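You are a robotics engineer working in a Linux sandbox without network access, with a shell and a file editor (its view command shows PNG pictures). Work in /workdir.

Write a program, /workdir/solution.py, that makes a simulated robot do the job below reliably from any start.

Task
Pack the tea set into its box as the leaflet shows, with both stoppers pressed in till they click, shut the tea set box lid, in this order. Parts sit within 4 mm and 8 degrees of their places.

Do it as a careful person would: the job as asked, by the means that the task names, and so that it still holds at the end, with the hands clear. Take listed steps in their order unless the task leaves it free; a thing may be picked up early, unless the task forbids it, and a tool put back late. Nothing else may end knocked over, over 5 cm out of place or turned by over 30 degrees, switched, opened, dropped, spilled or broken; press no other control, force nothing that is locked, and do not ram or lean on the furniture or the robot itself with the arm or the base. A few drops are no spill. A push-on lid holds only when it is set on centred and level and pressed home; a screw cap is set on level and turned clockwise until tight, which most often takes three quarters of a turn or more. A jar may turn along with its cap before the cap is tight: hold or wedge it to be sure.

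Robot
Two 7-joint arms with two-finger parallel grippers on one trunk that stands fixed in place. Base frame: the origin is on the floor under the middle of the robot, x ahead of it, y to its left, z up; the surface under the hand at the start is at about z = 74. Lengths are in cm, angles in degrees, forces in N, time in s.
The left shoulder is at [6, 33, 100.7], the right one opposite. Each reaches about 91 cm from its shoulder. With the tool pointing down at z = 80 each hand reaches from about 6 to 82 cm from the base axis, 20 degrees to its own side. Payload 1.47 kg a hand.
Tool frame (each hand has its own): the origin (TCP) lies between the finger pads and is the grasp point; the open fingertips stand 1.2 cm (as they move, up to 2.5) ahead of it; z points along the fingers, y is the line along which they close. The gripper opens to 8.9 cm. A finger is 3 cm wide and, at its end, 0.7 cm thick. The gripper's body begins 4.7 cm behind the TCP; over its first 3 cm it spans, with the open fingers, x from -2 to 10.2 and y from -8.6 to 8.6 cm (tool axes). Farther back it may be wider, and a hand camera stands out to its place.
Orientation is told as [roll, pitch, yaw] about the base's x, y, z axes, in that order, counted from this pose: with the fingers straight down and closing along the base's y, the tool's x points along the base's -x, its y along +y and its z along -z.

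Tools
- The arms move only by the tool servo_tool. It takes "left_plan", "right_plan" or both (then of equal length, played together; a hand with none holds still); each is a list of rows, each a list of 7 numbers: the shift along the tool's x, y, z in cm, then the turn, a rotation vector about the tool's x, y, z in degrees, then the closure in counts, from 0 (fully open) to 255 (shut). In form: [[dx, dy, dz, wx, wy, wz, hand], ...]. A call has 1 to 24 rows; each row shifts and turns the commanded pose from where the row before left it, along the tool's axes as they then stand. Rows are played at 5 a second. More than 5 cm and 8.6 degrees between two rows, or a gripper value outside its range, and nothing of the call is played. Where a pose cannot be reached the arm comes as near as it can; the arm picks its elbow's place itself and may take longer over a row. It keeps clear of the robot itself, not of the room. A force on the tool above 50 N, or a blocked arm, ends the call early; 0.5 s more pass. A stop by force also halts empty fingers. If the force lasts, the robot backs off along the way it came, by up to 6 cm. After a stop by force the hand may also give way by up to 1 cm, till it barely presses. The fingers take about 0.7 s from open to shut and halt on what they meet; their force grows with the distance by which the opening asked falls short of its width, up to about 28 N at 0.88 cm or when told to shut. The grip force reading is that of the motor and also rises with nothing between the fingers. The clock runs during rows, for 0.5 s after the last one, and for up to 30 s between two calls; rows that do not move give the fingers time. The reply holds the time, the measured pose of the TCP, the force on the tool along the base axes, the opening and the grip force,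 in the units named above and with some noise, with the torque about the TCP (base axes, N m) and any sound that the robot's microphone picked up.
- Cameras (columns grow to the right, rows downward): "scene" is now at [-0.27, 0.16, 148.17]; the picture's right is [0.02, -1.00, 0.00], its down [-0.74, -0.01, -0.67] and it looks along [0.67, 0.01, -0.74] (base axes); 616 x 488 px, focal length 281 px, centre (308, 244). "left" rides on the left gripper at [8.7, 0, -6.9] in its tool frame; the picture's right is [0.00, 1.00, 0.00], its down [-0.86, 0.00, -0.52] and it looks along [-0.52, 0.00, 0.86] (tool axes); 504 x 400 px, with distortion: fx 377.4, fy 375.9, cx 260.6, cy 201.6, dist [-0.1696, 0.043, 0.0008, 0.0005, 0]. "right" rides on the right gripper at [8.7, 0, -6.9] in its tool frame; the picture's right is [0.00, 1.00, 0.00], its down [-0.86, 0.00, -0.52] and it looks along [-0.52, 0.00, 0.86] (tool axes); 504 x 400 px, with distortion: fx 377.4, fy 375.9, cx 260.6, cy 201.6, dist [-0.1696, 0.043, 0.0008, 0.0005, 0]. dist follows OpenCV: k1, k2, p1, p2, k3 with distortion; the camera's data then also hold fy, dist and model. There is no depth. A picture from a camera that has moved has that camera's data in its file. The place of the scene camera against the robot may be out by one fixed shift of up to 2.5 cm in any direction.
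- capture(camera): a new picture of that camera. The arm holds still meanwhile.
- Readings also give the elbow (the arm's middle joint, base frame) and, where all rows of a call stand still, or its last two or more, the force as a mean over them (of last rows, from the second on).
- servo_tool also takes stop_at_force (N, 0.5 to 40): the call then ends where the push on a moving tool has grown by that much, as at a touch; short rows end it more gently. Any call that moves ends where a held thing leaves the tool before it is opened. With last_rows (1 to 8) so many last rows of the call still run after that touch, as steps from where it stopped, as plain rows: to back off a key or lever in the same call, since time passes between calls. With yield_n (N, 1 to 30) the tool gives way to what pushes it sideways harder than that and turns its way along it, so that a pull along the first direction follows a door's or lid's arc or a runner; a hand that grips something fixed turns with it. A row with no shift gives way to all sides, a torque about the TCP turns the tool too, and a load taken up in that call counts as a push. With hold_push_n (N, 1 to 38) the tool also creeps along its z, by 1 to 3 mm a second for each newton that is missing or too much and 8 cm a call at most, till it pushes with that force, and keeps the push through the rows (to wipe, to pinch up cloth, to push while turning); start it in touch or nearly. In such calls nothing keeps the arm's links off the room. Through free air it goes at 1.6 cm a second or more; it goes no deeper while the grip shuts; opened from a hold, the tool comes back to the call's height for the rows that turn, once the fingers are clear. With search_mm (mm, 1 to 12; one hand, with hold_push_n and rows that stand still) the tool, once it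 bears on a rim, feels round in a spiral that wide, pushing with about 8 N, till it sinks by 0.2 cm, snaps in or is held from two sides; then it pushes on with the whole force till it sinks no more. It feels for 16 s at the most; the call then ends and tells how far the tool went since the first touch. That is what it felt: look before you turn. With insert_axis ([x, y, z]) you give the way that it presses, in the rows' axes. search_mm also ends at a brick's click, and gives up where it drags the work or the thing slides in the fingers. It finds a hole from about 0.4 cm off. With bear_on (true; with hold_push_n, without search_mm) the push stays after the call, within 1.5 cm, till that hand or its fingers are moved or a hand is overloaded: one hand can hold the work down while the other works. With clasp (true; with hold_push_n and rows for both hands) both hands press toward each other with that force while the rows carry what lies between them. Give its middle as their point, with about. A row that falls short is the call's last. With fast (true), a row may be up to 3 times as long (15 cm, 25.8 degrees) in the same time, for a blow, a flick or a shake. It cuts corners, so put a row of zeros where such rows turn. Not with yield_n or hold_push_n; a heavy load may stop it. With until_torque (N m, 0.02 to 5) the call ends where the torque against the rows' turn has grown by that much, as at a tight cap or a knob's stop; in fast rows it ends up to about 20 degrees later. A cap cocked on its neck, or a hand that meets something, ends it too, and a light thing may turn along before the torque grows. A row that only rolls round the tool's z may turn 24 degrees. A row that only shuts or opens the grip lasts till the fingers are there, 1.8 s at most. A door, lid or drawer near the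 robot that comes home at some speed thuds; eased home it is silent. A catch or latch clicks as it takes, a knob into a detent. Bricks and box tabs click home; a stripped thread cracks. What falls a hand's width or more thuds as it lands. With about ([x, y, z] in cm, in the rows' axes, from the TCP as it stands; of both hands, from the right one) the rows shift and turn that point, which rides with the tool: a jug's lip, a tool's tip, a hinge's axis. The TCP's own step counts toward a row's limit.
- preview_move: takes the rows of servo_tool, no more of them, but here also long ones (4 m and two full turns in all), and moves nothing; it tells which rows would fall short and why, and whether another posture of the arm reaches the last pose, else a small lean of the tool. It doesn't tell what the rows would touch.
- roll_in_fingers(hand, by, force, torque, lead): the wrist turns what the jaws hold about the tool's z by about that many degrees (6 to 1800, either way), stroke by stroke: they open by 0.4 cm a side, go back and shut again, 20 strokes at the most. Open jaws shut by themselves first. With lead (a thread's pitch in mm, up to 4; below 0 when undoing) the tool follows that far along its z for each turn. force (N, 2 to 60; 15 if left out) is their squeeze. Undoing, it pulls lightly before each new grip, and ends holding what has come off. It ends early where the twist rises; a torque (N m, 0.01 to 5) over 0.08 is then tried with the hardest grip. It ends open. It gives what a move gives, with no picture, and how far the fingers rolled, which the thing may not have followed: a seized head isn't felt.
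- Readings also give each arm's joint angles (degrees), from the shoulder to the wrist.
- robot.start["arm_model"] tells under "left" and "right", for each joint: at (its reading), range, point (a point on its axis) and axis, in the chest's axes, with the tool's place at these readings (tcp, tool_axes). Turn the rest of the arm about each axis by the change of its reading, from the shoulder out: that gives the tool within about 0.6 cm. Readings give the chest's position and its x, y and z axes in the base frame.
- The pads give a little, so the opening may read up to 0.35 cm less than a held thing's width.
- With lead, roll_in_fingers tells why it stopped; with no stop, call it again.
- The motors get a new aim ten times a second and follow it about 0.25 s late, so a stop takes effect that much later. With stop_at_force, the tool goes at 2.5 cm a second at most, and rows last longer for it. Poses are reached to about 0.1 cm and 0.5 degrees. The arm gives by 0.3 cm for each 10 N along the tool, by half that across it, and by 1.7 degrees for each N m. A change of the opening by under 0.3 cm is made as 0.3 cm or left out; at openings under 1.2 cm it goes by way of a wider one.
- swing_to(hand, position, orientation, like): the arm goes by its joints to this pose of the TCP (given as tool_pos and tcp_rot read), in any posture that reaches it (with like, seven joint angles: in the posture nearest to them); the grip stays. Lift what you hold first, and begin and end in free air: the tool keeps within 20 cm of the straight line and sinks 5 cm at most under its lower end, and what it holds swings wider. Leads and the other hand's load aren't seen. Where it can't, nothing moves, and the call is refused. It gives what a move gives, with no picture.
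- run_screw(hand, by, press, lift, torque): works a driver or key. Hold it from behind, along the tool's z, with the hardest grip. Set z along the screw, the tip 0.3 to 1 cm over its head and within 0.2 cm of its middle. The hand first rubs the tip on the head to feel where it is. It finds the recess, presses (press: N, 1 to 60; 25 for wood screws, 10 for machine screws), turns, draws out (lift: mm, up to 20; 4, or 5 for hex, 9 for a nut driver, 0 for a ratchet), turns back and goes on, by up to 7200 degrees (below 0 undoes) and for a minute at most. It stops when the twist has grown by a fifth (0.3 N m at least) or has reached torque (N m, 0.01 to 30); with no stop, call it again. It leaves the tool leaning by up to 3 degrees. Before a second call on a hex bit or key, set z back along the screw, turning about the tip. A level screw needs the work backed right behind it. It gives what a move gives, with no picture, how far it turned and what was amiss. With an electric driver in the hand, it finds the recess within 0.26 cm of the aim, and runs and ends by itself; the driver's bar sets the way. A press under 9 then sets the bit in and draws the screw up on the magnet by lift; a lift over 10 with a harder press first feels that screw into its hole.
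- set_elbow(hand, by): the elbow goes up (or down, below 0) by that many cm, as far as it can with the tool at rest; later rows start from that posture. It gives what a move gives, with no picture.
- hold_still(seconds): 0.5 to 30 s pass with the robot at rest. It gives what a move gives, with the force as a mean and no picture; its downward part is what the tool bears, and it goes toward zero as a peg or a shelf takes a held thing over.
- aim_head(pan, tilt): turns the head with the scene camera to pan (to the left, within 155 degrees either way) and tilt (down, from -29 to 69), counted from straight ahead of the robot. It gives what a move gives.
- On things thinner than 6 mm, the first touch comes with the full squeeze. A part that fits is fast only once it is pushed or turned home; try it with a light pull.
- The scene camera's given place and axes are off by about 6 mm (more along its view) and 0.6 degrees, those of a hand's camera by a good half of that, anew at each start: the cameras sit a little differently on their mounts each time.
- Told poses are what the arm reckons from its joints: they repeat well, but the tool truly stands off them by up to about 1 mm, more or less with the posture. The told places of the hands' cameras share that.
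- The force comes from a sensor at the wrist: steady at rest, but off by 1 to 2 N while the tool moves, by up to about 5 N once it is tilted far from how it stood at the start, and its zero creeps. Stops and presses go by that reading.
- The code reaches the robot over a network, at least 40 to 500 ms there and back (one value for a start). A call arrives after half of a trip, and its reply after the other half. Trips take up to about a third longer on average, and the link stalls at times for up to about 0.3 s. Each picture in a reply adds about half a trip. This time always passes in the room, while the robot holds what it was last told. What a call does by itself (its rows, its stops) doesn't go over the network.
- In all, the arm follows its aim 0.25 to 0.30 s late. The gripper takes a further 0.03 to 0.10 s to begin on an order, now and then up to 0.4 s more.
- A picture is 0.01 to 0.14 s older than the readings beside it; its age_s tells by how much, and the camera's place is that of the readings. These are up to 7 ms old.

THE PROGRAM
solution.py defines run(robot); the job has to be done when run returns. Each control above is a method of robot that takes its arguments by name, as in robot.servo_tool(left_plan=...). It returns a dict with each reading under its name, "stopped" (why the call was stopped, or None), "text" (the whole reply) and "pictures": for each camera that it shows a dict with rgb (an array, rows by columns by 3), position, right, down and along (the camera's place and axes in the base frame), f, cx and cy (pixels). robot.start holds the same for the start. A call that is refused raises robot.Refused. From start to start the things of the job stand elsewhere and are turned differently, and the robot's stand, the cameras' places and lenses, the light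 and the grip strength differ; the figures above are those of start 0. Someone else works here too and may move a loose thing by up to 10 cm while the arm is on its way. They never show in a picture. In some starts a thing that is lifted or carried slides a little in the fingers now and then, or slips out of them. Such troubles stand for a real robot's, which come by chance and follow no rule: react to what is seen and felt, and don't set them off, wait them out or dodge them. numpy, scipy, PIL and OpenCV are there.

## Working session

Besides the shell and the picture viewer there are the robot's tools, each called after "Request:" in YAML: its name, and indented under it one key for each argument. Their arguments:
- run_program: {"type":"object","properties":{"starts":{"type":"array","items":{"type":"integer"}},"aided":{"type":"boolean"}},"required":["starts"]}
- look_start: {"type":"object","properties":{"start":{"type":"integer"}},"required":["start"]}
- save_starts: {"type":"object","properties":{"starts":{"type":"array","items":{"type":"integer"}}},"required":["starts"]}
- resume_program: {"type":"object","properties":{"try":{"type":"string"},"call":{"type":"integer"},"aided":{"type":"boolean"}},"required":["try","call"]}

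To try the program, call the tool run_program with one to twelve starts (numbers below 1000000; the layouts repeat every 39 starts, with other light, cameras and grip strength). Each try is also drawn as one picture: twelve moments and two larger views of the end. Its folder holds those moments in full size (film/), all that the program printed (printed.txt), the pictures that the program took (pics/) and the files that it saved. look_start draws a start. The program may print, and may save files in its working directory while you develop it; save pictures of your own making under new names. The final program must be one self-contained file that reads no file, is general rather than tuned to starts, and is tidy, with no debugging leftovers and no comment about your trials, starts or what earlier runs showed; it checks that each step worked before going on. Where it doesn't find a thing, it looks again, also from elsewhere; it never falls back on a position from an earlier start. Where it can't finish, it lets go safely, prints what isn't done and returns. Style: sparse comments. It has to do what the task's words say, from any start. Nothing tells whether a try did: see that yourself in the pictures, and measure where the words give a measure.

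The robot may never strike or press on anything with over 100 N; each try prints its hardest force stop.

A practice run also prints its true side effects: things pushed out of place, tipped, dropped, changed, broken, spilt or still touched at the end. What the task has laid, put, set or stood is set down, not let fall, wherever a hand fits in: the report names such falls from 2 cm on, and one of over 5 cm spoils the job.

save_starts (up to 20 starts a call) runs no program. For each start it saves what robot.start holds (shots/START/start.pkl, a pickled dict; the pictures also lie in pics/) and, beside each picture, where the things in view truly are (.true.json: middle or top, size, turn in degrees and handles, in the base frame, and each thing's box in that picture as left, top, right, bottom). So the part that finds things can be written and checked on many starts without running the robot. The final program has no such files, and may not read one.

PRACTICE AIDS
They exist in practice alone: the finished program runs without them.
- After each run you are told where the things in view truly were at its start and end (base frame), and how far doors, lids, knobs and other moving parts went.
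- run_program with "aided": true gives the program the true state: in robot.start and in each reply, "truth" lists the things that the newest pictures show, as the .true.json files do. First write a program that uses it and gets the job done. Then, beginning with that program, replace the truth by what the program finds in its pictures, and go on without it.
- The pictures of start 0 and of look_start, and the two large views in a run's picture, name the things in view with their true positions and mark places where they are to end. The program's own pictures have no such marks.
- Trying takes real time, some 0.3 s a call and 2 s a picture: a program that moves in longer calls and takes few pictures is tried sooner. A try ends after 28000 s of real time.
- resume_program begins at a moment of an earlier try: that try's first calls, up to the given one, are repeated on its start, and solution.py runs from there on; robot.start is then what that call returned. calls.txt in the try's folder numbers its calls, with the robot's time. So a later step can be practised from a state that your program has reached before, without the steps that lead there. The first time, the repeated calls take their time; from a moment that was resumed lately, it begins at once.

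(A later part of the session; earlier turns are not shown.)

Request:
run_program:
  starts: [300,301,302,303,304,305,306,307,308,309,310,311]

```text
start 300: the program ran to its end; ended at 1069 s after 657 calls; force stops 0; side effects: none; picture: runs/076_start300/film.png
truly, at the start (base frame, cm): tea set box middle [43.8, 7.7, 75.8], turned -86.0 degrees; celadon pot middle [52.7, 45.9, 76.4], turned -97.0 degrees; celadon pot lid middle [37.1, 37.1, 75.4], turned -90.0 degrees; celadon strainer middle [60.9, -24.3, 75.2], turned 178.0 degrees; small caddy middle [43.8, 38.5, 76.5], turned 178.0 degrees; small caddy middle [51.2, -25.5, 76.5], turned -152.0 degrees; celadon cup middle [42.5, 47.6, 75.5], turned 67.0 degrees; celadon cup middle [27.6, 34.0, 75.5], turned -33.0 degrees; celadon cup middle [23.2, 4.2, 75.5], turned -115.0 degrees; celadon cup middle [28.4, -35.4, 75.5], turned -35.0 degrees; celadon cup middle [23.1, -12.0, 75.5], turned -171.0 degrees; clay tea pet middle [24.7, 49.0, 75.4], turned 146.0 degrees; clay lid rest middle [42.3, -19.6, 75.3], turned -112.0 degrees; bamboo scoop middle [50.4, -38.9, 74.7], turned -121.0 degrees; caddy stopper middle [33.0, -17.1, 75.1], turned 103.0 degrees; tea set box lid middle [61.7, 8.9, 87.3], turned to 108.0 degrees (shut 0.0, open 108.0)
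truly, at the end (base frame, cm): tea set box middle [43.9, 7.7, 75.8], turned -86.0 degrees; tea set box lid middle [43.8, 7.7, 81.1], turned to -0.0 degrees (shut 0.0, open 108.0); cup box middle [30.5, -49.5, 76.2], turned -87.0 degrees; tea brick middle [40.0, -49.5, 75.3], turned -87.0 degrees; sample tin middle [49.5, -49.5, 76.2], turned -90.0 degrees; brown carton left bottom flap middle [30.8, -68.0, 74.8], turned to 0.0 degrees (shut 90.0, open 0.0); brown carton left wall middle [39.5, -68.0, 74.8], turned to 2.0 degrees (shut 90.0, open 0.0); brown carton front bottom flap middle [30.4, -71.0, 74.2], turned to 0.0 degrees (shut 90.0, open 0.0)
truly, parts that move: tea set box lid turns from 0 (shut) to 108 (open) degrees: 108 at the start, -0 to 108 on the way, -0 at the end; brown carton left bottom flap turns from 90 (shut) to 0 (open) degrees: 0 at the start, 0 to 0 on the way, 0 at the end; brown carton left wall turns from 90 (shut) to 0 (open) degrees: 2 at the start, 2 to 2 on the way, 2 at the end; brown carton front bottom flap turns from 90 (shut) to 0 (open) degrees: 0 at the start, 0 to 0 on the way, 0 at the end
The tea set is packed and the lid is shut.

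start 301: the program ran to its end; ended at 636 s after 396 calls; force stops 0; side effects: none; picture: runs/076_start301/film.png
truly, at the start (base frame, cm): tea set box middle [45.9, -6.6, 75.8], turned -93.0 degrees; celadon pot middle [60.2, 23.6, 76.4], turned 110.0 degrees; celadon pot lid middle [49.2, 19.2, 75.4], turned 99.0 degrees; celadon pitcher middle [56.3, -34.0, 76.6], turned -176.0 degrees; celadon strainer middle [54.1, -43.5, 75.2], turned -98.0 degrees; small caddy middle [47.8, 32.0, 76.5], turned 163.0 degrees; small caddy middle [30.6, -51.8, 76.5], turned 70.0 degrees; celadon cup middle [29.1, 11.2, 75.5], turned 103.0 degrees; celadon cup middle [38.2, 30.8, 75.5], turned 87.0 degrees; celadon cup middle [29.6, 20.7, 75.5], turned 65.0 degrees; celadon cup middle [32.5, -39.8, 75.5], turned 117.0 degrees; celadon cup middle [39.7, -49.3, 75.5], turned -31.0 degrees; celadon cup middle [36.8, -31.1, 75.5], turned -24.0 degrees; clay tea pet middle [29.9, 31.3, 75.4], turned 114.0 degrees; clay lid rest middle [58.8, -51.4, 75.3], turned -93.0 degrees; bamboo scoop middle [64.9, -36.1, 74.7], turned -91.0 degrees
truly, at the end (base frame, cm): tea set box middle [45.9, -6.7, 75.8], turned -93.0 degrees; celadon pot middle [52.0, -3.1, 77.2], turned -92.0 degrees; celadon pot lid middle [52.1, -3.9, 80.0], turned -92.0 degrees; small caddy middle [52.6, 6.8, 77.3], turned 173.0 degrees; celadon cup middle [39.3, 2.4, 77.4], turned 115.0 degrees; celadon cup middle [38.0, -20.9, 77.4], turned 83.0 degrees; celadon cup middle [38.4, -15.2, 77.4], turned 62.0 degrees; caddy stopper middle [52.6, 6.8, 80.1], turned 120.0 degrees; tea set box lid middle [45.8, -6.7, 81.1], turned to -0.0 degrees (shut 0.0, open 108.0); cup box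 middle [35.5, -64.5, 76.2], turned -87.0 degrees; tea brick middle [45.0, -64.5, 75.3], turned -87.0 degrees
truly, parts that move: tea set box lid turns from 0 (shut) to 108 (open) degrees: -0 at the start, -0 to -0 on the way, -0 at the end
The tea set is packed and the lid is shut.

start 302: the program ran to its end; ended at 610 s after 400 calls; force stops 0; side effects: none; picture: runs/076_start302/film.png
truly, at the start (base frame, cm): tea set box middle [50.0, -1.0, 75.8], turned -90.0 degrees; celadon pot middle [73.7, 30.4, 76.4], turned 27.0 degrees; celadon pot lid middle [69.4, 21.0, 75.4], turned -92.0 degrees; celadon pitcher middle [53.7, -26.4, 76.6], turned 78.0 degrees; celadon strainer middle [62.2, -29.5, 75.2], turned 101.0 degrees; small caddy middle [34.4, 12.3, 76.5], turned -9.0 degrees; small caddy middle [46.8, -40.8, 76.5], turned 178.0 degrees; celadon cup middle [57.6, 33.7, 75.5], turned 164.0 degrees; celadon cup middle [45.2, 35.5, 75.5], turned -124.0 degrees; celadon cup middle [37.8, 22.4, 75.5], turned 1.0 degrees; celadon cup middle [33.9, 0.2, 75.5], turned 86.0 degrees; celadon cup middle [42.8, -32.9, 75.5], turned 91.0 degrees; celadon cup middle [33.2, -23.2, 75.5], turned 64.0 degrees; clay tea pet middle [35.6, 35.7, 75.4], turned 147.0 degrees; clay lid rest middle [36.7, -42.9, 75.3], turned 101.0 degrees; bamboo scoop middle [58.1, -46.2, 74.7], turned -172.0 degrees
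truly, at the end (base frame, cm): tea set box middle [50.1, -1.0, 75.8], turned -90.0 degrees; celadon pot middle [56.1, 2.7, 77.2], turned -91.0 degrees; celadon pot lid middle [55.9, 1.9, 80.0], turned -90.0 degrees; celadon pitcher middle [56.0, -7.1, 77.4], turned -90.0 degrees; celadon strainer middle [56.2, -7.1, 80.2], turned 101.0 degrees; small caddy middle [56.2, 12.7, 77.3], turned 36.0 degrees; small caddy middle [56.2, -14.7, 77.3], turned 178.0 degrees; clay tea pet middle [49.2, 11.1, 77.6], turned -179.0 degrees; bamboo scoop middle [48.8, -1.5, 77.5], turned -90.0 degrees; caddy stopper middle [56.2, 12.7, 80.1], turned -168.0 degrees; caddy stopper middle [56.2, -14.7, 80.1], turned -94.0 degrees; tea set box lid middle [50.0, -1.0, 81.1], turned to -0.0 degrees (shut 0.0, open 108.0); cup box middle [40.5, -59.5, 76.2], turned -87.0 degrees; tea brick middle [50.0, -59.5, 75.3], turned -87.0 degrees
truly, parts that move: tea set box lid turns from 0 (shut) to 108 (open) degrees: -0 at the start, -0 to -0 on the way, -0 at the end
The tea set is packed and the lid is shut.

start 303: the program ran to its end; ended at 754 s after 413 calls; force stops 0; side effects: none; picture: runs/076_start303/film.png
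truly, at the start (base frame, cm): tea set box middle [58.1, -1.0, 75.8], turned -95.0 degrees; celadon pot middle [73.7, 31.2, 76.4], turned -111.0 degrees; celadon pot lid middle [41.8, 36.4, 75.4], turned 150.0 degrees; celadon pitcher middle [62.2, -27.2, 76.6], turned -43.0 degrees; celadon strainer middle [70.6, -46.9, 75.2], turned -173.0 degrees; small caddy middle [62.8, 36.1, 76.5], turned 65.0 degrees; small caddy middle [39.8, -45.2, 76.5], turned -76.0 degrees; celadon cup middle [50.6, 23.4, 75.5], turned 92.0 degrees; celadon cup middle [61.8, 22.8, 75.5], turned 85.0 degrees; celadon cup middle [42.1, 28.5, 75.5], turned 100.0 degrees; celadon cup middle [40.2, -17.0, 75.5], turned 26.0 degrees; celadon cup middle [41.5, -36.5, 75.5], turned 20.0 degrees; celadon cup middle [43.7, -27.6, 75.5], turned 143.0 degrees; clay tea pet middle [49.9, 37.5, 75.4], turned 168.0 degrees; clay lid rest middle [54.1, -48.4, 75.3], turned -148.0 degrees; bamboo scoop middle [72.2, -27.9, 74.7], turned 77.0 degrees
truly, at the end (base frame, cm): tea set box middle [58.1, -1.0, 75.8], turned -95.0 degrees; celadon pot middle [64.4, 2.0, 77.2], turned -95.0 degrees; celadon pitcher middle [63.4, -7.5, 77.4], turned -95.0 degrees; celadon strainer middle [63.5, -7.5, 80.2], turned -164.0 degrees; small caddy middle [62.9, -15.0, 77.3], turned -65.0 degrees; celadon cup middle [50.8, -3.3, 77.4], turned 87.0 degrees; celadon cup middle [51.4, 2.6, 77.4], turned 95.0 degrees; celadon cup middle [50.3, -9.1, 77.4], turned 137.0 degrees; clay lid rest middle [56.1, -12.8, 77.5], turned -153.0 degrees; bamboo scoop middle [56.8, -1.4, 77.5], turned 85.0 degrees; caddy stopper middle [62.9, -15.0, 80.1], turned -169.0 degrees; tea set box lid middle [58.1, -1.0, 81.1], turned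 to -0.0 degrees (shut 0.0, open 108.0); cup box middle [45.5, -59.5, 76.2], turned -87.0 degrees
truly, parts that move: tea set box lid turns from 0 (shut) to 108 (open) degrees: -0 at the start, -0 to -0 on the way, -0 at the end
The tea set is packed and the lid is shut.

start 304: the program ran to its end; ended at 1082 s after 564 calls; force stops 0; side effects: none; picture: runs/076_start304/film.png
truly, at the start (base frame, cm): tea set box middle [60.9, 14.5, 75.8], turned -6.0 degrees; celadon pot middle [66.2, 48.4, 76.4], turned 133.0 degrees; celadon pitcher middle [33.8, -5.6, 76.6], turned 0.0 degrees; celadon strainer middle [54.8, -15.0, 75.2], turned -15.0 degrees; small caddy middle [40.5, 37.5, 76.5], turned 166.0 degrees; small caddy middle [51.8, -26.4, 76.5], turned -74.0 degrees; celadon cup middle [33.8, 12.1, 75.5], turned 24.0 degrees; celadon cup middle [34.5, 22.6, 75.5], turned 100.0 degrees; celadon cup middle [30.7, 38.6, 75.5], turned 154.0 degrees; celadon cup middle [41.8, -33.6, 75.5], turned 101.0 degrees; celadon cup middle [37.9, -18.8, 75.5], turned -5.0 degrees; celadon cup middle [44.8, -9.5, 75.5], turned -20.0 degrees; clay tea pet middle [51.7, 48.7, 75.4], turned 80.0 degrees; clay lid rest middle [34.0, -30.0, 75.3], turned -113.0 degrees; bamboo scoop middle [66.9, -10.8, 74.7], turned -102.0 degrees; caddy stopper middle [64.9, -26.8, 75.1], turned -134.0 degrees
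truly, at the end (base frame, cm): tea set box middle [60.8, 14.5, 75.8], turned -6.0 degrees; tea set box lid middle [60.8, 14.4, 81.1], turned to -0.0 degrees (shut 0.0, open 108.0); cup box middle [40.5, -44.5, 76.2], turned -87.0 degrees; brown carton left bottom flap middle [40.8, -63.0, 74.8], turned to 0.0 degrees (shut 90.0, open 0.0); tea brick middle [50.0, -44.5, 75.3], turned -87.0 degrees; brown carton front bottom flap middle [40.4, -66.0, 74.2], turned to 0.0 degrees (shut 90.0, open 0.0)
truly, parts that move: tea set box lid turns from 0 (shut) to 108 (open) degrees: 108 at the start, -0 to 108 on the way, -0 at the end; brown carton left bottom flap turns from 90 (shut) to 0 (open) degrees: 0 at the start, 0 to 0 on the way, 0 at the end; brown carton front bottom flap turns from 90 (shut) to 0 (open) degrees: 0 at the start, 0 to 0 on the way, 0 at the end
Setback: the left hand did not arrive: stopped (left hand): the held thing left the tool; the commanded pose is now the measured one
Setback: the left hand did not arrive: stopped (left hand): the held thing left the tool; the commanded pose is now the measured one
The tea set is packed and the lid is shut.

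start 305: the program ran to its end; ended at 1058 s after 683 calls; force stops 0; side effects: none; picture: runs/076_start305/film.png
truly, at the start (base frame, cm): tea set box middle [55.0, 9.0, 75.8], turned -90.0 degrees; celadon pot middle [61.9, 41.2, 76.4], turned -69.0 degrees; celadon pitcher middle [73.8, -10.8, 76.6], turned 75.0 degrees; celadon strainer middle [73.3, -23.1, 75.2], turned 70.0 degrees; small caddy middle [39.0, 48.1, 76.5], turned -34.0 degrees; small caddy middle [42.5, -15.0, 76.5], turned -31.0 degrees; celadon cup middle [79.6, 39.1, 75.5], turned -129.0 degrees; celadon cup middle [52.1, 42.6, 75.5], turned 103.0 degrees; celadon cup middle [37.8, 22.1, 75.5], turned -37.0 degrees; celadon cup middle [35.9, -33.5, 75.5], turned 115.0 degrees; celadon cup middle [63.5, -17.3, 75.5], turned -167.0 degrees; celadon cup middle [56.8, -31.8, 75.5], turned 41.0 degrees; clay tea pet middle [40.2, 38.3, 75.4], turned 72.0 degrees; clay lid rest middle [45.7, -31.5, 75.3], turned -91.0 degrees; bamboo scoop middle [69.3, -31.0, 74.7], turned 9.0 degrees; caddy stopper middle [50.0, 35.5, 75.1], turned -98.0 degrees
truly, at the end (base frame, cm): tea set box middle [55.2, 8.9, 75.8], turned -90.0 degrees; tea set box lid middle [55.1, 8.9, 81.1], turned to -0.0 degrees (shut 0.0, open 108.0); cup box middle [45.5, -49.5, 76.2], turned -87.0 degrees
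truly, parts that move: tea set box lid turns from 0 (shut) to 108 (open) degrees: -0 at the start, -0 to -0 on the way, -0 at the end
Setback: the left hand did not arrive: stopped (left hand): the held thing left the tool; the commanded pose is now the measured one
The tea set is packed and the lid is shut.

start 306: the program ran to its end; ended at 1084 s after 598 calls; force stops 0; side effects: none; picture: runs/076_start306/film.png
truly, at the start (base frame, cm): tea set box middle [63.2, -2.1, 75.8], turned -95.0 degrees; celadon pot middle [79.6, 27.5, 76.4], turned -106.0 degrees; celadon pot lid middle [55.4, 21.9, 75.4], turned 14.0 degrees; celadon pitcher middle [47.5, -40.0, 76.6], turned -131.0 degrees; small caddy middle [70.1, 32.3, 76.5], turned -7.0 degrees; small caddy middle [64.8, -34.2, 76.5], turned 126.0 degrees; celadon cup middle [44.9, 27.7, 75.5], turned -71.0 degrees; celadon cup middle [56.2, 32.6, 75.5], turned -46.0 degrees; celadon cup middle [41.5, 15.4, 75.5], turned -148.0 degrees; celadon cup middle [62.9, -43.3, 75.5], turned 22.0 degrees; celadon cup middle [44.7, -21.9, 75.5], turned -15.0 degrees; celadon cup middle [52.0, -49.4, 75.5], turned 154.0 degrees; clay tea pet middle [62.9, 24.6, 75.4], turned 120.0 degrees; clay lid rest middle [64.9, -55.1, 75.3], turned 86.0 degrees; bamboo scoop middle [75.1, -50.8, 74.7], turned -143.0 degrees; caddy stopper middle [45.5, -5.1, 75.1], turned 151.0 degrees
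truly, at the end (base frame, cm): tea set box middle [63.3, -2.2, 75.8], turned -95.0 degrees; celadon pot middle [69.5, 0.9, 77.2], turned -95.0 degrees; celadon pot lid middle [69.6, 0.2, 80.0], turned -95.0 degrees; celadon pitcher middle [68.8, -8.8, 77.4], turned -96.0 degrees; celadon strainer middle [69.0, -8.7, 80.2], turned -130.0 degrees; celadon cup middle [56.5, 1.4, 77.4], turned -62.0 degrees; celadon cup middle [57.1, 7.1, 77.4], turned 24.0 degrees; celadon cup middle [55.4, -10.3, 77.4], turned 10.0 degrees; clay tea pet middle [63.4, 9.8, 77.6], turned 85.0 degrees; clay lid rest middle [61.1, -14.1, 77.5], turned 80.0 degrees; bamboo scoop middle [61.9, -2.6, 77.5], turned -95.0 degrees; tea set box lid middle [63.2, -2.2, 81.1], turned to -0.0 degrees (shut 0.0, open 108.0)
truly, parts that move: tea set box lid turns from 0 (shut) to 108 (open) degrees: -0 at the start, -0 to -0 on the way, -0 at the end
Setback: the strainer is not where it was seen
The tea set is packed and the lid is shut.

start 307: the program ran to its end; ended at 971 s after 597 calls; force stops 0; side effects: none; picture: runs/076_start307/film.png
truly, at the start (base frame, cm): tea set box middle [50.7, 14.1, 75.8], turned -90.0 degrees; celadon pot middle [67.1, 47.3, 76.4], turned 100.0 degrees; celadon pot lid middle [54.3, 38.7, 75.4], turned -106.0 degrees; celadon pitcher middle [62.6, -31.4, 76.6], turned -29.0 degrees; celadon strainer middle [37.9, -32.3, 75.2], turned -98.0 degrees; small caddy middle [38.3, 52.5, 76.5], turned -161.0 degrees; small caddy middle [70.9, -14.3, 76.5], turned -86.0 degrees; celadon cup middle [45.2, 38.4, 75.5], turned -162.0 degrees; celadon cup middle [33.8, 10.9, 75.5], turned -57.0 degrees; celadon cup middle [42.7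, -10.4, 75.5], turned -146.0 degrees; celadon cup middle [59.2, -20.0, 75.5], turned 52.0 degrees; celadon cup middle [33.6, 1.8, 75.5], turned -166.0 degrees; clay tea pet middle [53.0, 54.4, 75.4], turned -99.0 degrees; clay lid rest middle [34.9, -23.7, 75.3], turned -150.0 degrees; bamboo scoop middle [48.3, -32.6, 74.7], turned -75.0 degrees; caddy stopper middle [61.6, -11.5, 75.1], turned 10.0 degrees
truly, at the end (base frame, cm): tea set box middle [50.8, 14.0, 75.8], turned -90.0 degrees; celadon pot middle [56.9, 17.5, 77.2], turned -90.0 degrees; celadon pot lid middle [56.9, 16.9, 80.0], turned -90.0 degrees; celadon pitcher middle [56.7, 7.8, 77.4], turned -90.0 degrees; celadon strainer middle [56.9, 8.0, 80.2], turned -100.0 degrees; small caddy middle [56.9, 27.7, 77.3], turned -162.0 degrees; small caddy middle [56.8, 0.4, 77.3], turned -56.0 degrees; celadon cup middle [43.6, 5.2, 77.4], turned -58.0 degrees; celadon cup middle [43.8, 11.2, 77.4], turned 76.0 degrees; celadon cup middle [43.8, 17.0, 77.4], turned -132.0 degrees; celadon cup middle [43.5, -0.5, 77.4], turned 51.0 degrees; celadon cup middle [43.8, 22.9, 77.4], turned -91.0 degrees; clay lid rest middle [49.8, 2.0, 77.5], turned -151.0 degrees; bamboo scoop middle [49.5, 13.6, 77.5], turned -91.0 degrees; caddy stopper middle [56.9, 27.7, 80.1], turned -111.0 degrees; caddy stopper middle [56.8, 0.4, 80.1], turned 9.0 degrees
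The tea set is packed and the lid is shut.

start 308: the program ran to its end; ended at 989 s after 629 calls; force stops 0; side effects: none; picture: runs/076_start308/film.png
truly, at the start (base frame, cm): tea set box middle [50.3, 13.1, 75.8], turned -92.0 degrees; celadon pot middle [76.0, 31.3, 76.4], turned -138.0 degrees; celadon pot lid middle [50.5, 48.6, 75.4], turned 1.0 degrees; celadon pitcher middle [61.7, -11.2, 76.6], turned -80.0 degrees; celadon strainer middle [61.3, -22.5, 75.2], turned 84.0 degrees; small caddy middle [64.7, 42.9, 76.5], turned 125.0 degrees; small caddy middle [51.1, -21.7, 76.5], turned -19.0 degrees; celadon cup middle [33.6, 18.6, 75.5], turned 14.0 degrees; celadon cup middle [45.0, 38.8, 75.5], turned -134.0 degrees; celadon cup middle [33.1, 35.9, 75.5], turned -71.0 degrees; celadon cup middle [58.7, -34.1, 75.5], turned -125.0 degrees; celadon cup middle [46.3, -32.2, 75.5], turned -22.0 degrees; celadon cup middle [35.3, -16.3, 75.5], turned 48.0 degrees; clay tea pet middle [43.4, 46.4, 75.4], turned -8.0 degrees; clay lid rest middle [44.4, -16.5, 75.3], turned -179.0 degrees; bamboo scoop middle [71.4, -10.3, 74.7], turned -100.0 degrees
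truly, at the end (base frame, cm): tea set box middle [50.4, 13.1, 75.8], turned -92.0 degrees; celadon pot middle [56.5, 16.7, 77.2], turned -91.0 degrees; celadon pot lid middle [56.4, 16.0, 80.0], turned -93.0 degrees; celadon pitcher middle [56.1, 6.8, 77.4], turned -91.0 degrees; celadon strainer middle [56.2, 6.9, 80.2], turned 130.0 degrees; small caddy middle [56.9, 26.6, 77.3], turned 110.0 degrees; small caddy middle [55.9, -0.9, 77.3], turned -18.0 degrees; celadon cup middle [43.7, 22.3, 77.4], turned 86.0 degrees; celadon cup middle [43.4, 16.4, 77.4], turned -59.0 degrees; celadon cup middle [42.8, 4.7, 77.4], turned -10.0 degrees; celadon cup middle [43.1, 10.6, 77.4], turned 44.0 degrees; clay lid rest middle [49.0, 1.1, 77.5], turned -151.0 degrees; bamboo scoop middle [49.1, 12.7, 77.5], turned -92.0 degrees; caddy stopper middle [56.9, 26.6, 80.1], turned 64.0 degrees; caddy stopper middle [55.9, -0.9, 80.1], turned 44.0 degrees; tea set box lid middle [50.3, 13.1, 81.1], turned to -0.0 degrees (shut 0.0, open 108.0)
truly, parts that move: tea set box lid turns from 0 (shut) to 108 (open) degrees: -0 at the start, -0 to -0 on the way, -0 at the end
Setback: the black caddy is not where it was seen
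Setback: the left hand did not arrive: stopped (left hand): the held thing left the tool; the commanded pose is now the measured one
Setback: the black stopper is not where it was seen
The tea set is packed and the lid is shut.

start 309: the program ran to its end; ended at 707 s after 457 calls; force stops 0; side effects: none; picture: runs/076_start309/film.png
truly, at the start (base frame, cm): tea set box middle [60.0, 14.0, 75.8], turned -90.0 degrees; celadon pot middle [66.9, 42.0, 76.4], turned -113.0 degrees; celadon pot lid middle [84.8, 33.4, 75.4], turned -131.0 degrees; celadon pitcher middle [70.0, -32.2, 76.6], turned 79.0 degrees; celadon strainer middle [73.1, -10.9, 75.2], turned 176.0 degrees; small caddy middle [61.8, 53.7, 76.5], turned -74.0 degrees; small caddy middle [65.9, -19.8, 76.5], turned 108.0 degrees; celadon cup middle [50.5, 52.4, 75.5], turned 96.0 degrees; celadon cup middle [40.9, 27.1, 75.5], turned -136.0 degrees; celadon cup middle [55.3, 42.0, 75.5], turned -93.0 degrees; celadon cup middle [54.8, -33.9, 75.5], turned -74.0 degrees; celadon cup middle [43.6, -31.5, 75.5], turned 135.0 degrees; celadon cup middle [41.0, 9.6, 75.5], turned 128.0 degrees; clay tea pet middle [44.1, 50.9, 75.4], turned -3.0 degrees; clay lid rest middle [57.9, -26.3, 75.3], turned -80.0 degrees; bamboo scoop middle [51.6, -14.9, 74.7], turned -118.0 degrees
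truly, at the end (base frame, cm): tea set box middle [60.0, 14.0, 75.8], turned -90.0 degrees; celadon pot middle [66.0, 17.6, 77.2], turned -89.0 degrees; celadon pot lid middle [66.0, 17.0, 80.0], turned -89.0 degrees; celadon pitcher middle [66.0, 8.0, 77.4], turned -91.0 degrees; celadon strainer middle [66.0, 8.0, 80.2], turned -169.0 degrees; small caddy middle [66.0, 27.9, 77.3], turned -71.0 degrees; small caddy middle [66.1, 0.3, 77.3], turned 108.0 degrees; celadon cup middle [53.0, 11.1, 77.4], turned 96.0 degrees; celadon cup middle [52.9, 17.0, 77.4], turned -93.0 degrees; celadon cup middle [52.9, 5.3, 77.4], turned -75.0 degrees; celadon cup middle [53.0, 22.9, 77.4], turned -143.0 degrees; bamboo scoop middle [58.7, 13.6, 77.5], turned -90.0 degrees; caddy stopper middle [66.0, 27.9, 80.1], turned 116.0 degrees; caddy stopper middle [66.1, 0.3, 80.1], turned -19.0 degrees; tea set box lid middle [60.0, 14.0, 81.1], turned to -0.0 degrees (shut 0.0, open 108.0); cup box middle [50.5, -44.5, 76.2], turned -87.0 degrees
truly, parts that move: tea set box lid turns from 0 (shut) to 108 (open) degrees: -0 at the start, -0 to -0 on the way, -0 at the end
Setback: the black caddy is not where it was seen
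The tea set is packed and the lid is shut.

start 310: the program ran to its end; ended at 733 s after 485 calls; force stops 0; side effects: none; picture: runs/076_start310/film.png
truly, at the start (base frame, cm): tea set box middle [69.0, 10.2, 75.8], turned -93.0 degrees; celadon pot middle [76.4, 44.9, 76.4], turned -95.0 degrees; celadon pot lid middle [81.1, 34.1, 75.4], turned 84.0 degrees; celadon pitcher middle [51.1, -13.9, 76.6], turned 126.0 degrees; celadon strainer middle [62.2, -25.7, 75.2], turned -81.0 degrees; small caddy middle [67.3, 46.5, 76.5], turned 90.0 degrees; small caddy middle [74.2, -33.4, 76.5], turned -18.0 degrees; celadon cup middle [51.1, 14.4, 75.5], turned -64.0 degrees; celadon cup middle [64.2, 37.9, 75.5], turned -131.0 degrees; celadon cup middle [53.6, 34.5, 75.5], turned -59.0 degrees; celadon cup middle [52.4, -25.7, 75.5], turned 17.0 degrees; celadon cup middle [85.1, -34.9, 75.5], turned 52.0 degrees; celadon cup middle [62.6, -15.2, 75.5], turned 10.0 degrees; clay tea pet middle [60.3, 47.3, 75.4], turned 67.0 degrees; clay lid rest middle [49.5, 2.8, 75.3], turned -144.0 degrees; bamboo scoop middle [75.2, -17.7, 74.7], turned -159.0 degrees
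truly, at the end (base frame, cm): tea set box middle [69.0, 10.3, 75.8], turned -93.0 degrees; celadon pot middle [75.1, 13.5, 77.2], turned -93.0 degrees; celadon pot lid middle [75.0, 12.9, 80.0], turned -94.0 degrees; celadon pitcher middle [74.7, 3.8, 77.4], turned -91.0 degrees; celadon strainer middle [74.8, 3.9, 80.2], turned -84.0 degrees; small caddy middle [75.8, 23.6, 77.3], turned 72.0 degrees; small caddy middle [74.4, -3.8, 77.3], turned -22.0 degrees; celadon cup middle [62.0, 13.5, 77.4], turned -119.0 degrees; celadon cup middle [62.4, 19.4, 77.4], turned -48.0 degrees; celadon cup middle [61.8, 7.6, 77.4], turned 90.0 degrees; celadon cup middle [61.5, 1.8, 77.4], turned 8.0 degrees; bamboo scoop middle [67.7, 9.8, 77.5], turned -93.0 degrees; caddy stopper middle [75.8, 23.6, 80.1], turned -63.0 degrees; caddy stopper middle [74.4, -3.8, 80.1], turned -115.0 degrees; tea set box lid middle [68.9, 10.3, 81.1], turned to -0.0 degrees (shut 0.0, open 108.0)
truly, parts that move: tea set box lid turns from 0 (shut) to 108 (open) degrees: -0 at the start, -0 to -0 on the way, -0 at the end
Setback: the white caddy is not where it was seen
Setback: the scoop does not go into its place
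The tea set is packed and the lid is shut.

start 311: the program ran to its end; ended at 877 s after 527 calls; force stops 0; side effects: none; picture: runs/076_start311/film.png
truly, at the start (base frame, cm): tea set box middle [58.8, -8.5, 75.8], turned -89.0 degrees; celadon pot middle [68.4, 30.4, 76.4], turned -36.0 degrees; celadon pot lid middle [75.2, 12.1, 75.4], turned 118.0 degrees; celadon pitcher middle [42.5, -43.4, 76.6], turned -142.0 degrees; celadon strainer middle [73.4, -43.5, 75.2], turned 7.0 degrees; small caddy middle [57.7, 29.8, 76.5], turned 93.0 degrees; small caddy middle [50.3, -34.2, 76.5], turned 87.0 degrees; celadon cup middle [51.6, 15.8, 75.5], turned 14.0 degrees; celadon cup middle [72.2, 19.4, 75.5], turned 168.0 degrees; celadon cup middle [39.7, -0.1, 75.5], turned -66.0 degrees; celadon cup middle [60.7, -37.0, 75.5], turned 134.0 degrees; celadon cup middle [40.1, -12.8, 75.5], turned 60.0 degrees; celadon cup middle [66.9, -53.6, 75.5], turned 102.0 degrees; clay tea pet middle [41.4, 31.7, 75.4], turned 90.0 degrees; clay lid rest middle [57.1, -50.0, 75.3], turned -107.0 degrees; bamboo scoop middle [74.2, -31.7, 74.7], turned -93.0 degrees
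truly, at the end (base frame, cm): tea set box middle [58.8, -8.5, 75.8], turned -89.0 degrees; celadon pitcher middle [65.0, -14.6, 77.4], turned -87.0 degrees; small caddy middle [65.3, -22.0, 77.3], turned 88.0 degrees; celadon cup middle [52.0, -23.4, 77.4], turned 139.0 degrees; celadon cup middle [52.0, -17.5, 77.4], turned 135.0 degrees; celadon cup middle [51.9, -11.6, 77.4], turned 43.0 degrees; clay lid rest middle [58.2, -20.6, 77.5], turned -105.0 degrees; bamboo scoop middle [57.5, -9.2, 77.5], turned -89.0 degrees; caddy stopper middle [65.3, -22.0, 80.1], turned -141.0 degrees; tea set box lid middle [58.8, -8.5, 81.1], turned to -0.0 degrees (shut 0.0, open 108.0); cup box middle [45.5, -64.5, 76.2], turned -87.0 degrees
truly, parts that move: tea set box lid turns from 0 (shut) to 108 (open) degrees: -0 at the start, -0 to -0 on the way, -0 at the end
Setback: the pot is not where it was seen
The tea set is packed and the lid is shut.
```

```bash
cd /workdir; ls runs/076_start300 runs/076_start300/film; ls runs/076_start300/pics | tail -8; cat dev/fin.py | head -30; cat runs/076_start300/printed.txt
```

```text
runs/076_start300:
calls.txt
film
film.png
pics
printed.txt
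solution.py

runs/076_start300/film:
00_0s.png
01_30s.png
02_78s.png
03_116s.png
04_185s.png
05_261s.png
06_410s.png
07_568s.png
08_699s.png
09_819s.png
10_1014s.png
11_1069s.png
681_left.json
681_left.png
687_left.json
687_left.png
692_left.json
692_left.png
716_scene.json
716_scene.png
# last known true state of each packed part against its seat, from the truth beside the pictures
from pics import *
import os,sys
NAMES={'celadon pot':POT,'celadon pot lid':POT_LID,'celadon pitcher':PITCHER,'celadon strainer':STRAINER,'small caddy':WHITE_CADDY,'celadon cup':CUP,'clay tea pet':PET,'clay lid rest':REST,'bamboo scoop':SCOOP,'caddy stopper':WHITE_STOPPER}
BIAS={PET:0.15,SCOOP:-0.08,POT_LID:-0.08}
for run in sorted(glob.glob('/workdir/runs/%s*/pics.pkl'%sys.argv[1]),key=lambda d:int(d.split('start')[1].split('/')[0])):
    P=pickle.load(open(run,'rb'));last={};w=World()
    for i,p in enumerate(P):
        b=[t for t in p['truth'] if t['name']=='tea set box']
        if not b: continue
        w.box=frame([*b[0]['centre'][:2],74],yaw_of(p['box']))
        for t in p['truth']:
            k=NAMES.get(t['name'])
            if k is None: continue
            for j,s in enumerate(SEATS):
                if s.kind.profile==k.profile:
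                    T=w.seat_pose(s);d=(np.array(t['centre'])-apply(T,(-0.75*(k is POT),0,k.height/2+BIAS.get(k,0))))@T[:3,:3]
                    if norm(d)<1.5: last[j]=(i,d,round(wrap(t['yaw']-yaw_of(T),k.period or 1e-9)),t.get('tilt'))
    bad=['%s@%d %s y%d t%s'%(SEATS[j].kind.name,i,d.round(2),y,t) for j,(i,d,y,t) in last.items() if norm(d)>0.3 or abs(y)>4 or t>3]
    print(run.split('/')[-2],len(P),'unseen',[SEATS[j].kind.name for j in range(17) if j not in last],'worst %.2f'%max([norm(v[1]) for v in last.values()] or [0]),' | '.join(bad))
The tea set is packed and the lid is shut.
```

View /workdir/runs/076_start300/film.png

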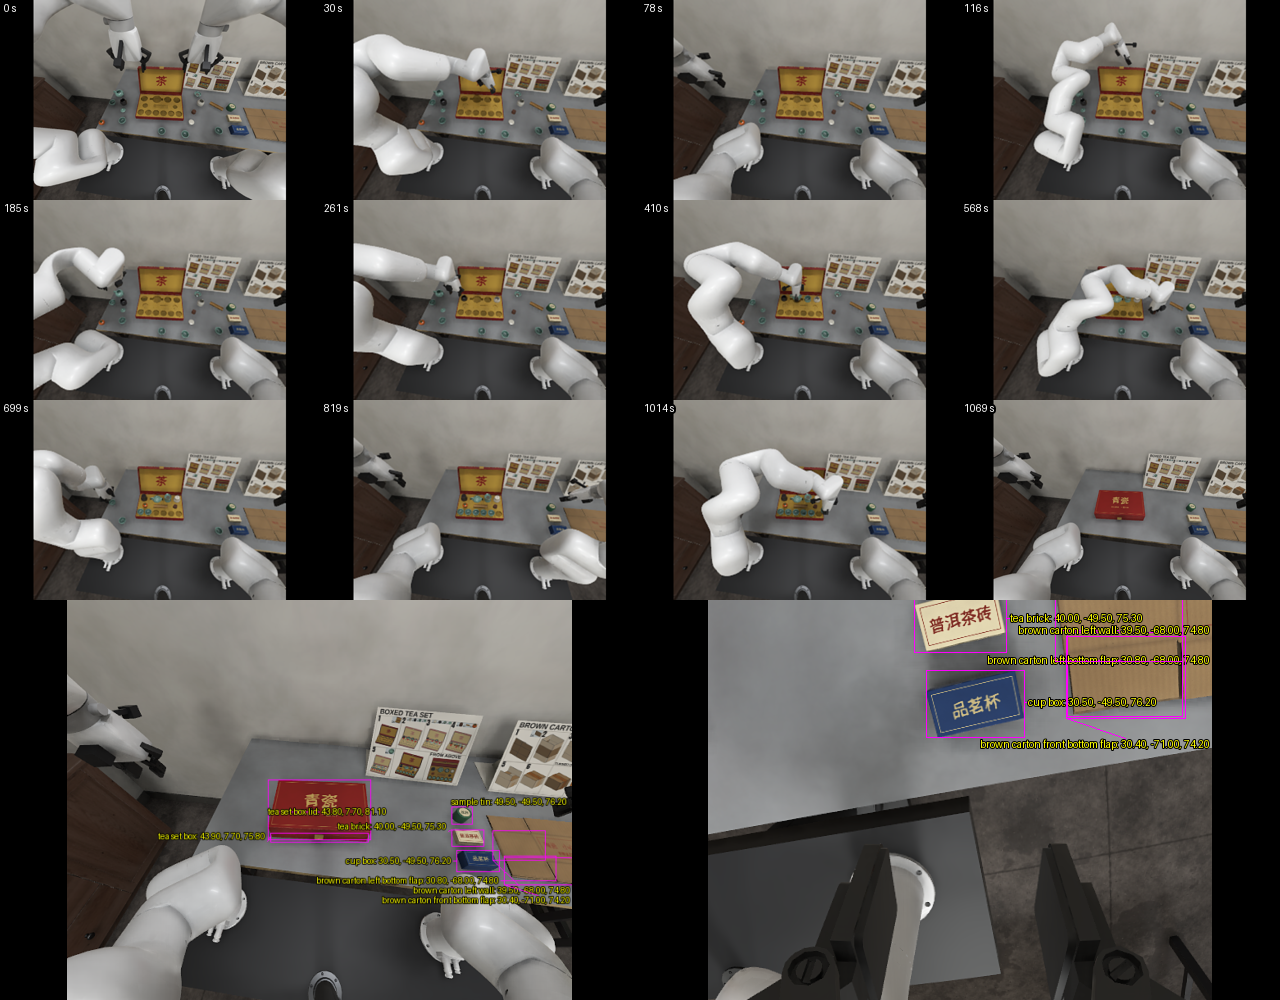

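```bash
cd /workdir/dev; cat > ends.py <<'E'
# ends.py FILE: lines "start boxx boxy boxyaw | kind x y z yaw; ..." from the reported end truth
from load import *
import sys
N=dict(pot=POT,lid=POT_LID,pit=PITCHER,str=STRAINER,cad=WHITE_CADDY,cup=CUP,pet=PET,rest=REST,sco=SCOOP,sto=WHITE_STOPPER)
BIAS={PET:0.15,SCOOP:-0.08,POT_LID:-0.08}
for l in open(sys.argv[1]):
    h,r=l.split('|');s,x,y,a=map(float,h.split());w=World();w.box=frame((x,y,74),a);out=[]
    for it in r.split(';'):
        k,*v=it.split();k=N[k];v=np.array(v,float);best=None
        for st in SEATS:
            if st.kind.profile==k.profile:
                T=w.seat_pose(st);d=(v[:3]-apply(T,(-0.7*(k is POT),0,k.height/2+BIAS.get(k,0))))@T[:3,:3]
                if best is None or norm(d)<best[0]: best=(norm(d),abs(wrap(v[3]-a,k.period or 1e-9)),k.name)
        out.append(best)
    print(int(s),len(out),'listed; worst %.2f cm (%s)'%max((o[0],o[2]) for o in out),'worst turn %.0f (%s)'%max((o[1],o[2]) for o in out))
E
cat > e076.txt <<'E'
301 45.9 -6.7 -93|pot 52.0 -3.1 77.2 -92;lid 52.1 -3.9 80.0 -92;cad 52.6 6.8 77.3 0;cup 39.3 2.4 77.4 0;cup 38.0 -20.9 77.4 0;cup 38.4 -15.2 77.4 0;sto 52.6 6.8 80.1 0
302 50.1 -1.0 -90|pot 56.1 2.7 77.2 -91;lid 55.9 1.9 80.0 -90;pit 56.0 -7.1 77.4 -90;str 56.2 -7.1 80.2 0;cad 56.2 12.7 77.3 0;cad 56.2 -14.7 77.3 0;pet 49.2 11.1 77.6 -179;sco 48.8 -1.5 77.5 -90;sto 56.2 12.7 80.1 0;sto 56.2 -14.7 80.1 0
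303 58.1 -1.0 -95|pot 64.4 2.0 77.2 -95;pit 63.4 -7.5 77.4 -95;str 63.5 -7.5 80.2 0;cad 62.9 -15.0 77.3 0;cup 50.8 -3.3 77.4 0;cup 51.4 2.6 77.4 0;cup 50.3 -9.1 77.4 0;rest 56.1 -12.8 77.5 0;sco 56.8 -1.4 77.5 85;sto 62.9 -15.0 80.1 0
306 63.3 -2.2 -95|pot 69.5 0.9 77.2 -95;lid 69.6 0.2 80.0 -95;pit 68.8 -8.8 77.4 -96;str 69.0 -8.7 80.2 0;cup 56.5 1.4 77.4 0;cup 57.1 7.1 77.4 0;cup 55.4 -10.3 77.4 0;pet 63.4 9.8 77.6 85;rest 61.1 -14.1 77.5 0;sco 61.9 -2.6 77.5 -95
307 50.8 14.0 -90|pot 56.9 17.5 77.2 -90;lid 56.9 16.9 80.0 -90;pit 56.7 7.8 77.4 -90;str 56.9 8.0 80.2 0;cad 56.9 27.7 77.3 0;cad 56.8 0.4 77.3 0;cup 43.6 5.2 77.4 0;cup 43.8 11.2 77.4 0;cup 43.8 17.0 77.4 0;cup 43.5 -0.5 77.4 0;cup 43.8 22.9 77.4 0;rest 49.8 2.0 77.5 0;sco 49.5 13.6 77.5 -91;sto 56.9 27.7 80.1 0;sto 56.8 0.4 80.1 0
308 50.4 13.1 -92|pot 56.5 16.7 77.2 -91;lid 56.4 16.0 80.0 -93;pit 56.1 6.8 77.4 -91;str 56.2 6.9 80.2 0;cad 56.9 26.6 77.3 0;cad 55.9 -0.9 77.3 0;cup 43.7 22.3 77.4 0;cup 43.4 16.4 77.4 0;cup 42.8 4.7 77.4 0;cup 43.1 10.6 77.4 0;rest 49.0 1.1 77.5 0;sco 49.1 12.7 77.5 -92;sto 56.9 26.6 80.1 0;sto 55.9 -0.9 80.1 0
309 60.0 14.0 -90|pot 66.0 17.6 77.2 -89;lid 66.0 17.0 80.0 -89;pit 66.0 8.0 77.4 -91;str 66.0 8.0 80.2 0;cad 66.0 27.9 77.3 0;cad 66.1 0.3 77.3 0;cup 53.0 11.1 77.4 0;cup 52.9 17.0 77.4 0;cup 52.9 5.3 77.4 0;cup 53.0 22.9 77.4 0;sco 58.7 13.6 77.5 -90;sto 66.0 27.9 80.1 0;sto 66.1 0.3 80.1 0
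310 69.0 10.3 -93|pot 75.1 13.5 77.2 -93;lid 75.0 12.9 80.0 -94;pit 74.7 3.8 77.4 -91;str 74.8 3.9 80.2 0;cad 75.8 23.6 77.3 0;cad 74.4 -3.8 77.3 0;cup 62.0 13.5 77.4 0;cup 62.4 19.4 77.4 0;cup 61.8 7.6 77.4 0;cup 61.5 1.8 77.4 0;sco 67.7 9.8 77.5 -93;sto 75.8 23.6 80.1 0;sto 74.4 -3.8 80.1 0
311 58.8 -8.5 -89|pit 65.0 -14.6 77.4 -87;cad 65.3 -22.0 77.3 0;cup 52.0 -23.4 77.4 0;cup 52.0 -17.5 77.4 0;cup 51.9 -11.6 77.4 0;rest 58.2 -20.6 77.5 0;sco 57.5 -9.2 77.5 -89;sto 65.3 -22.0 80.1 0
E
./py ends.py e076.txt; cat ../runs/076_start300/pics/681_left.json; ls ../runs/076_start300/pics | wc -l;  ls ../runs/076_start300/pics | grep png | tail -22 | tr '\n' ' '; tail -3 ../runs/076_start300/calls.txt
```

```text
301 7 listed; worst 0.24 cm (pot) worst turn 1 (pot lid)
302 10 listed; worst 0.23 cm (pot lid) worst turn 1 (tea pet)
303 10 listed; worst 0.18 cm (pitcher) worst turn 0 (white stopper)
306 10 listed; worst 0.27 cm (strainer) worst turn 1 (pitcher)
307 15 listed; worst 0.24 cm (cup) worst turn 1 (scoop)
308 14 listed; worst 0.23 cm (cup) worst turn 1 (pot lid)
309 13 listed; worst 0.20 cm (white stopper) worst turn 1 (pot lid)
310 13 listed; worst 0.20 cm (pot) worst turn 2 (pitcher)
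311 8 listed; worst 0.28 cm (white stopper) worst turn 2 (pitcher)
{"position": [39.35, 1.05, 90.98], "right": [0.981, -0.194, 0.0005], "down": [-0.1664, -0.84, 0.5164], "along": [-0.0997, -0.5066, -0.8564], "f": 377.4, "cx": 260.6, "cy": 201.6, "fy": 375.9, "dist": [-0.1696, 0.043, 0.0008, 0.0005, 0], "model": "radial", "age_s": 0.019}232
558_left.png 564_left.png 570_left.png 572_left.png 576_left.png 578_left.png 580_left.png 586_right.png 593_left.png 601_right.png 608_right.png 610_right.png 616_right.png 636_left.png 642_left.png 653_left.png 668_right.png 672_left.png 681_left.png 687_left.png 692_left.png 716_scene.png 655 1066.3 s swing_to
656 1068.2 s swing_to
657 1068.4 s capture
```

```bash
cd /workdir/dev; cat > inside.py <<'E'
# inside.py RUN start:x,y,yaw ... : the latest hand pictures that show the packed box, straightened
from load import *
import sys,glob,json
rows=[]
for a in sys.argv[2:]:
    s,b=a.split(':');x,y,yaw=map(float,b.split(','));box=frame((x,y,74),yaw);d=f'/workdir/runs/{sys.argv[1]}_start{s}/pics/'
    fs=sorted((f for f in glob.glob(d+'*.png') if 'scene' not in f),key=lambda f:int(f.split('/')[-1].split('_')[0]))
    k=12;g=grid(np.arange(-19,19,1/k),np.arange(12,-12,-1/k),[4.4]).reshape(38*k,24*k,3).transpose(1,0,2);pts=apply(box,g)
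    out=np.zeros((24*k,38*k,3),np.uint8);done=np.zeros(out.shape[:2],bool);cand=[]
    for f in fs[::-1][:14]:
        p=json.load(open(f[:-3]+'json'));im=cv2.imread(f);p['rgb']=im[...,::-1];v=View(p,(0,0));px=v.project(pts).astype(np.float32)
        ok=(px>2).all(-1)&(px<[501,397]).all(-1)&(v.depth(pts)>3)&(v.depth(pts)<50)
        w=cv2.remap(im,px[...,0],px[...,1],cv2.INTER_LINEAR)*ok[...,None].astype(np.uint8)
        cand.append((ok.mean()-0.02*len(cand),f,w))
    row=[]
    for _,f,w in sorted(cand,key=lambda c:-c[0])[:3]:
        w=np.ascontiguousarray(w);cv2.putText(w,f'{s} {f.split("/")[-1][:-4]}',(3,14),0,0.5,(255,255,255),2);row.append(w)
    rows.append(np.hstack(row))
cv2.imwrite('v.png',np.vstack(rows))
E
./py inside.py 076 300:43.9,7.7,-86 304:60.8,14.5,-6 305:55.2,8.9,-90 301:45.9,-6.7,-93 311:58.8,-8.5,-89
```

```text
(no output)
```

View /workdir/dev/v.png

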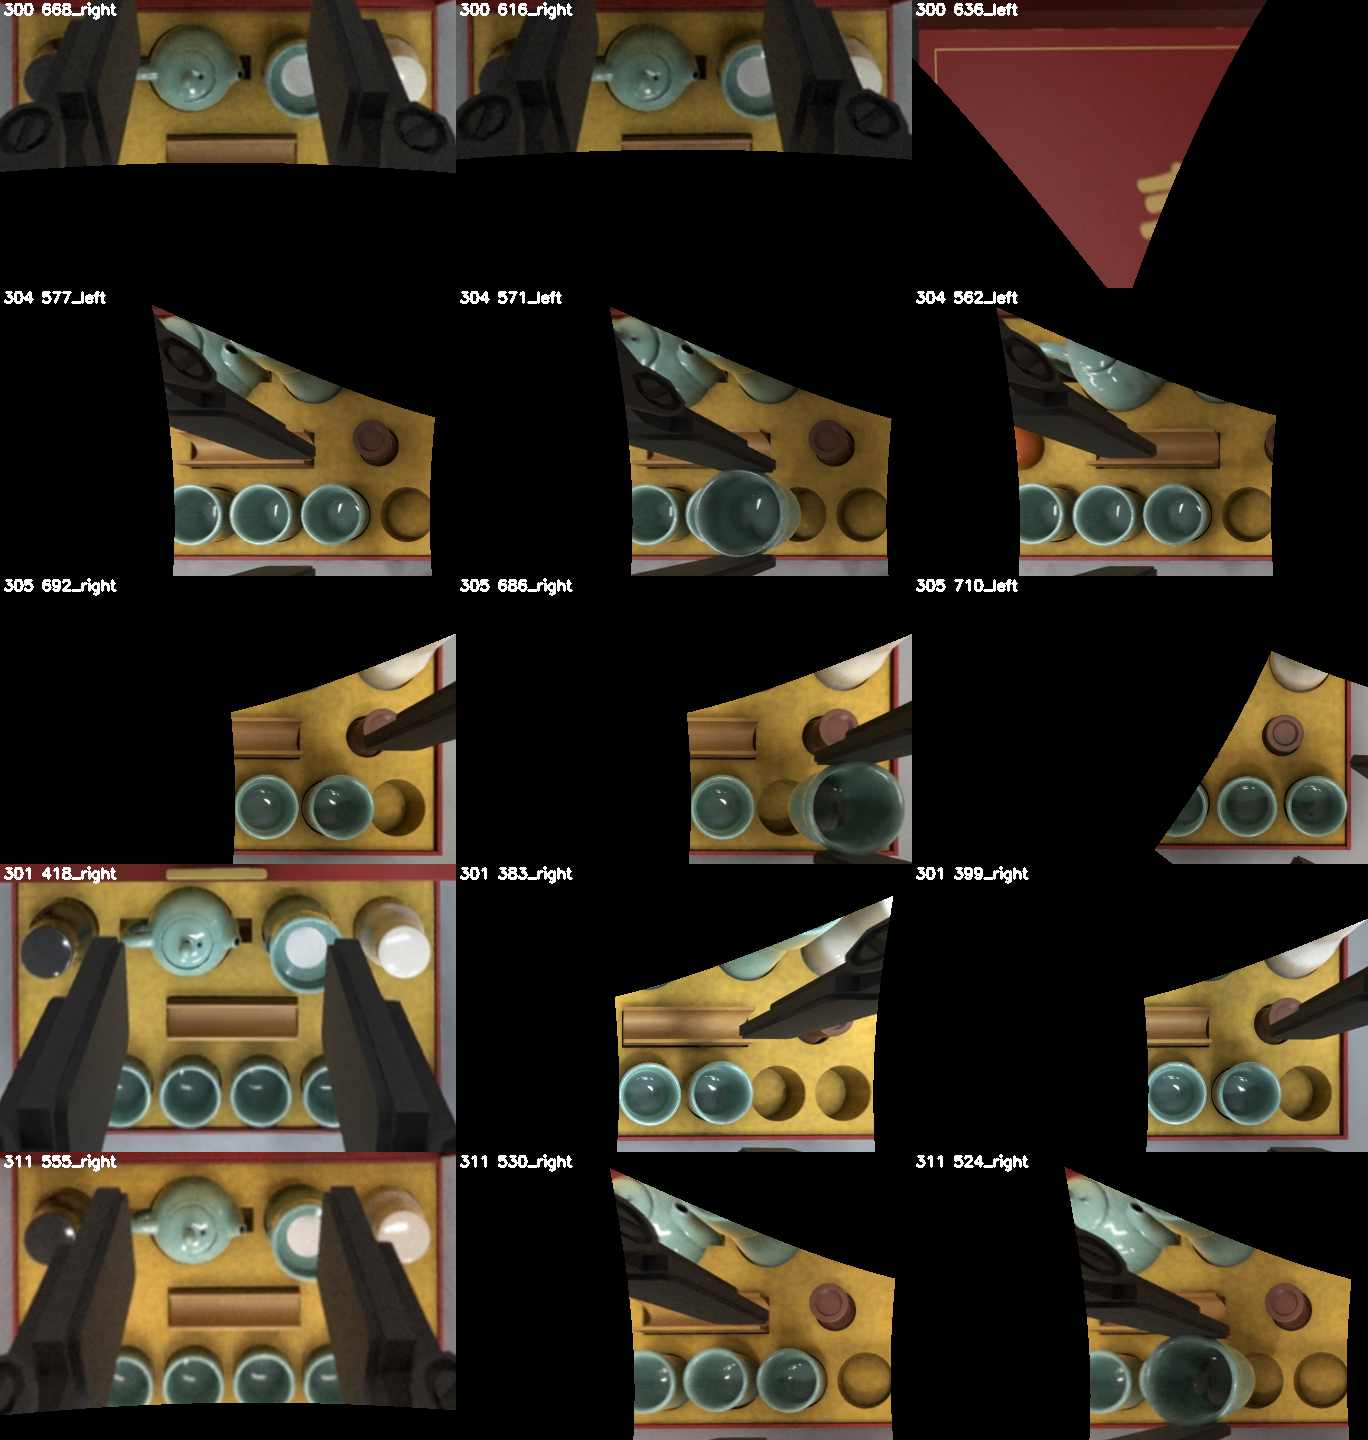

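```bash
cd /workdir/dev; cat > seats.py <<'E'
# seats.py RUN start:x,y,yaw ... : each place in the last close picture that has it between the fingers, with the wanted outline
from load import *
import sys,glob,json
rows=[];S=[s for s in SEATS if s.kind not in (WHITE_CADDY,BLACK_CADDY,PITCHER,POT)]
for a in sys.argv[2:]:
    s,b=a.split(':');x,y,yaw=map(float,b.split(','));w=World();w.box=frame((x,y,74),yaw);d=f'/workdir/runs/{sys.argv[1]}_start{s}/pics/'
    fs=sorted((f for f in glob.glob(d+'*.png') if 'scene' not in f),key=lambda f:-int(f.split('/')[-1].split('_')[0]));V=[]
    for f in fs:
        p=json.load(open(f[:-3]+'json'));im=cv2.imread(f);p['rgb']=im[...,::-1];V.append((f,im,View(p,(0,0))))
    row=[]
    for st in S:
        T=w.seat_pose(st);c=apply(T,UP*st.kind.height*0.8);R=6.6 if st.kind in (SCOOP,POT_LID) else 4.2;tile=np.zeros((120,120,3),np.uint8)
        for f,im,v in V:
            px=v.project(c)
            if abs(px[0]-260)<55 and 60<px[1]<300 and 5<v.depth(c)<26:
                g=grid(np.linspace(-R,R,120),np.linspace(R,-R,120),[0]).reshape(120,120,3).transpose(1,0,2);q=v.project(c+g@w.box[:3,:3].T).astype(np.float32)
                t=cv2.remap(im,q[...,0],q[...,1],cv2.INTER_LINEAR);m=t[40:80,40:80].reshape(-1,3).mean(0)
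                if m[2]>1.9*m[1]and m[2]>1.9*m[0] and abs(m[0]-m[1])<12: continue   # the shut lid
                tile=t;cv2.putText(tile,f.split('/')[-1].split('_')[0],(2,116),0,0.4,(255,255,255),1);break
        row.append(tile)
    cv2.putText(row[0],s,(2,14),0,0.55,(0,0,255),2);rows.append(np.hstack(row))
cv2.imwrite('v.png',np.vstack(rows))
E
./py seats.py 076 300:43.9,7.7,-86 301:45.9,-6.7,-93 302:50.1,-1,-90 303:58.1,-1,-95 304:60.8,14.5,-6 305:55.2,8.9,-90 306:63.3,-2.2,-95 307:50.8,14,-90 308:50.4,13.1,-92 309:60,14,-90 310:69,10.3,-93 311:58.8,-8.5,-89
```

```text
(no output)
```

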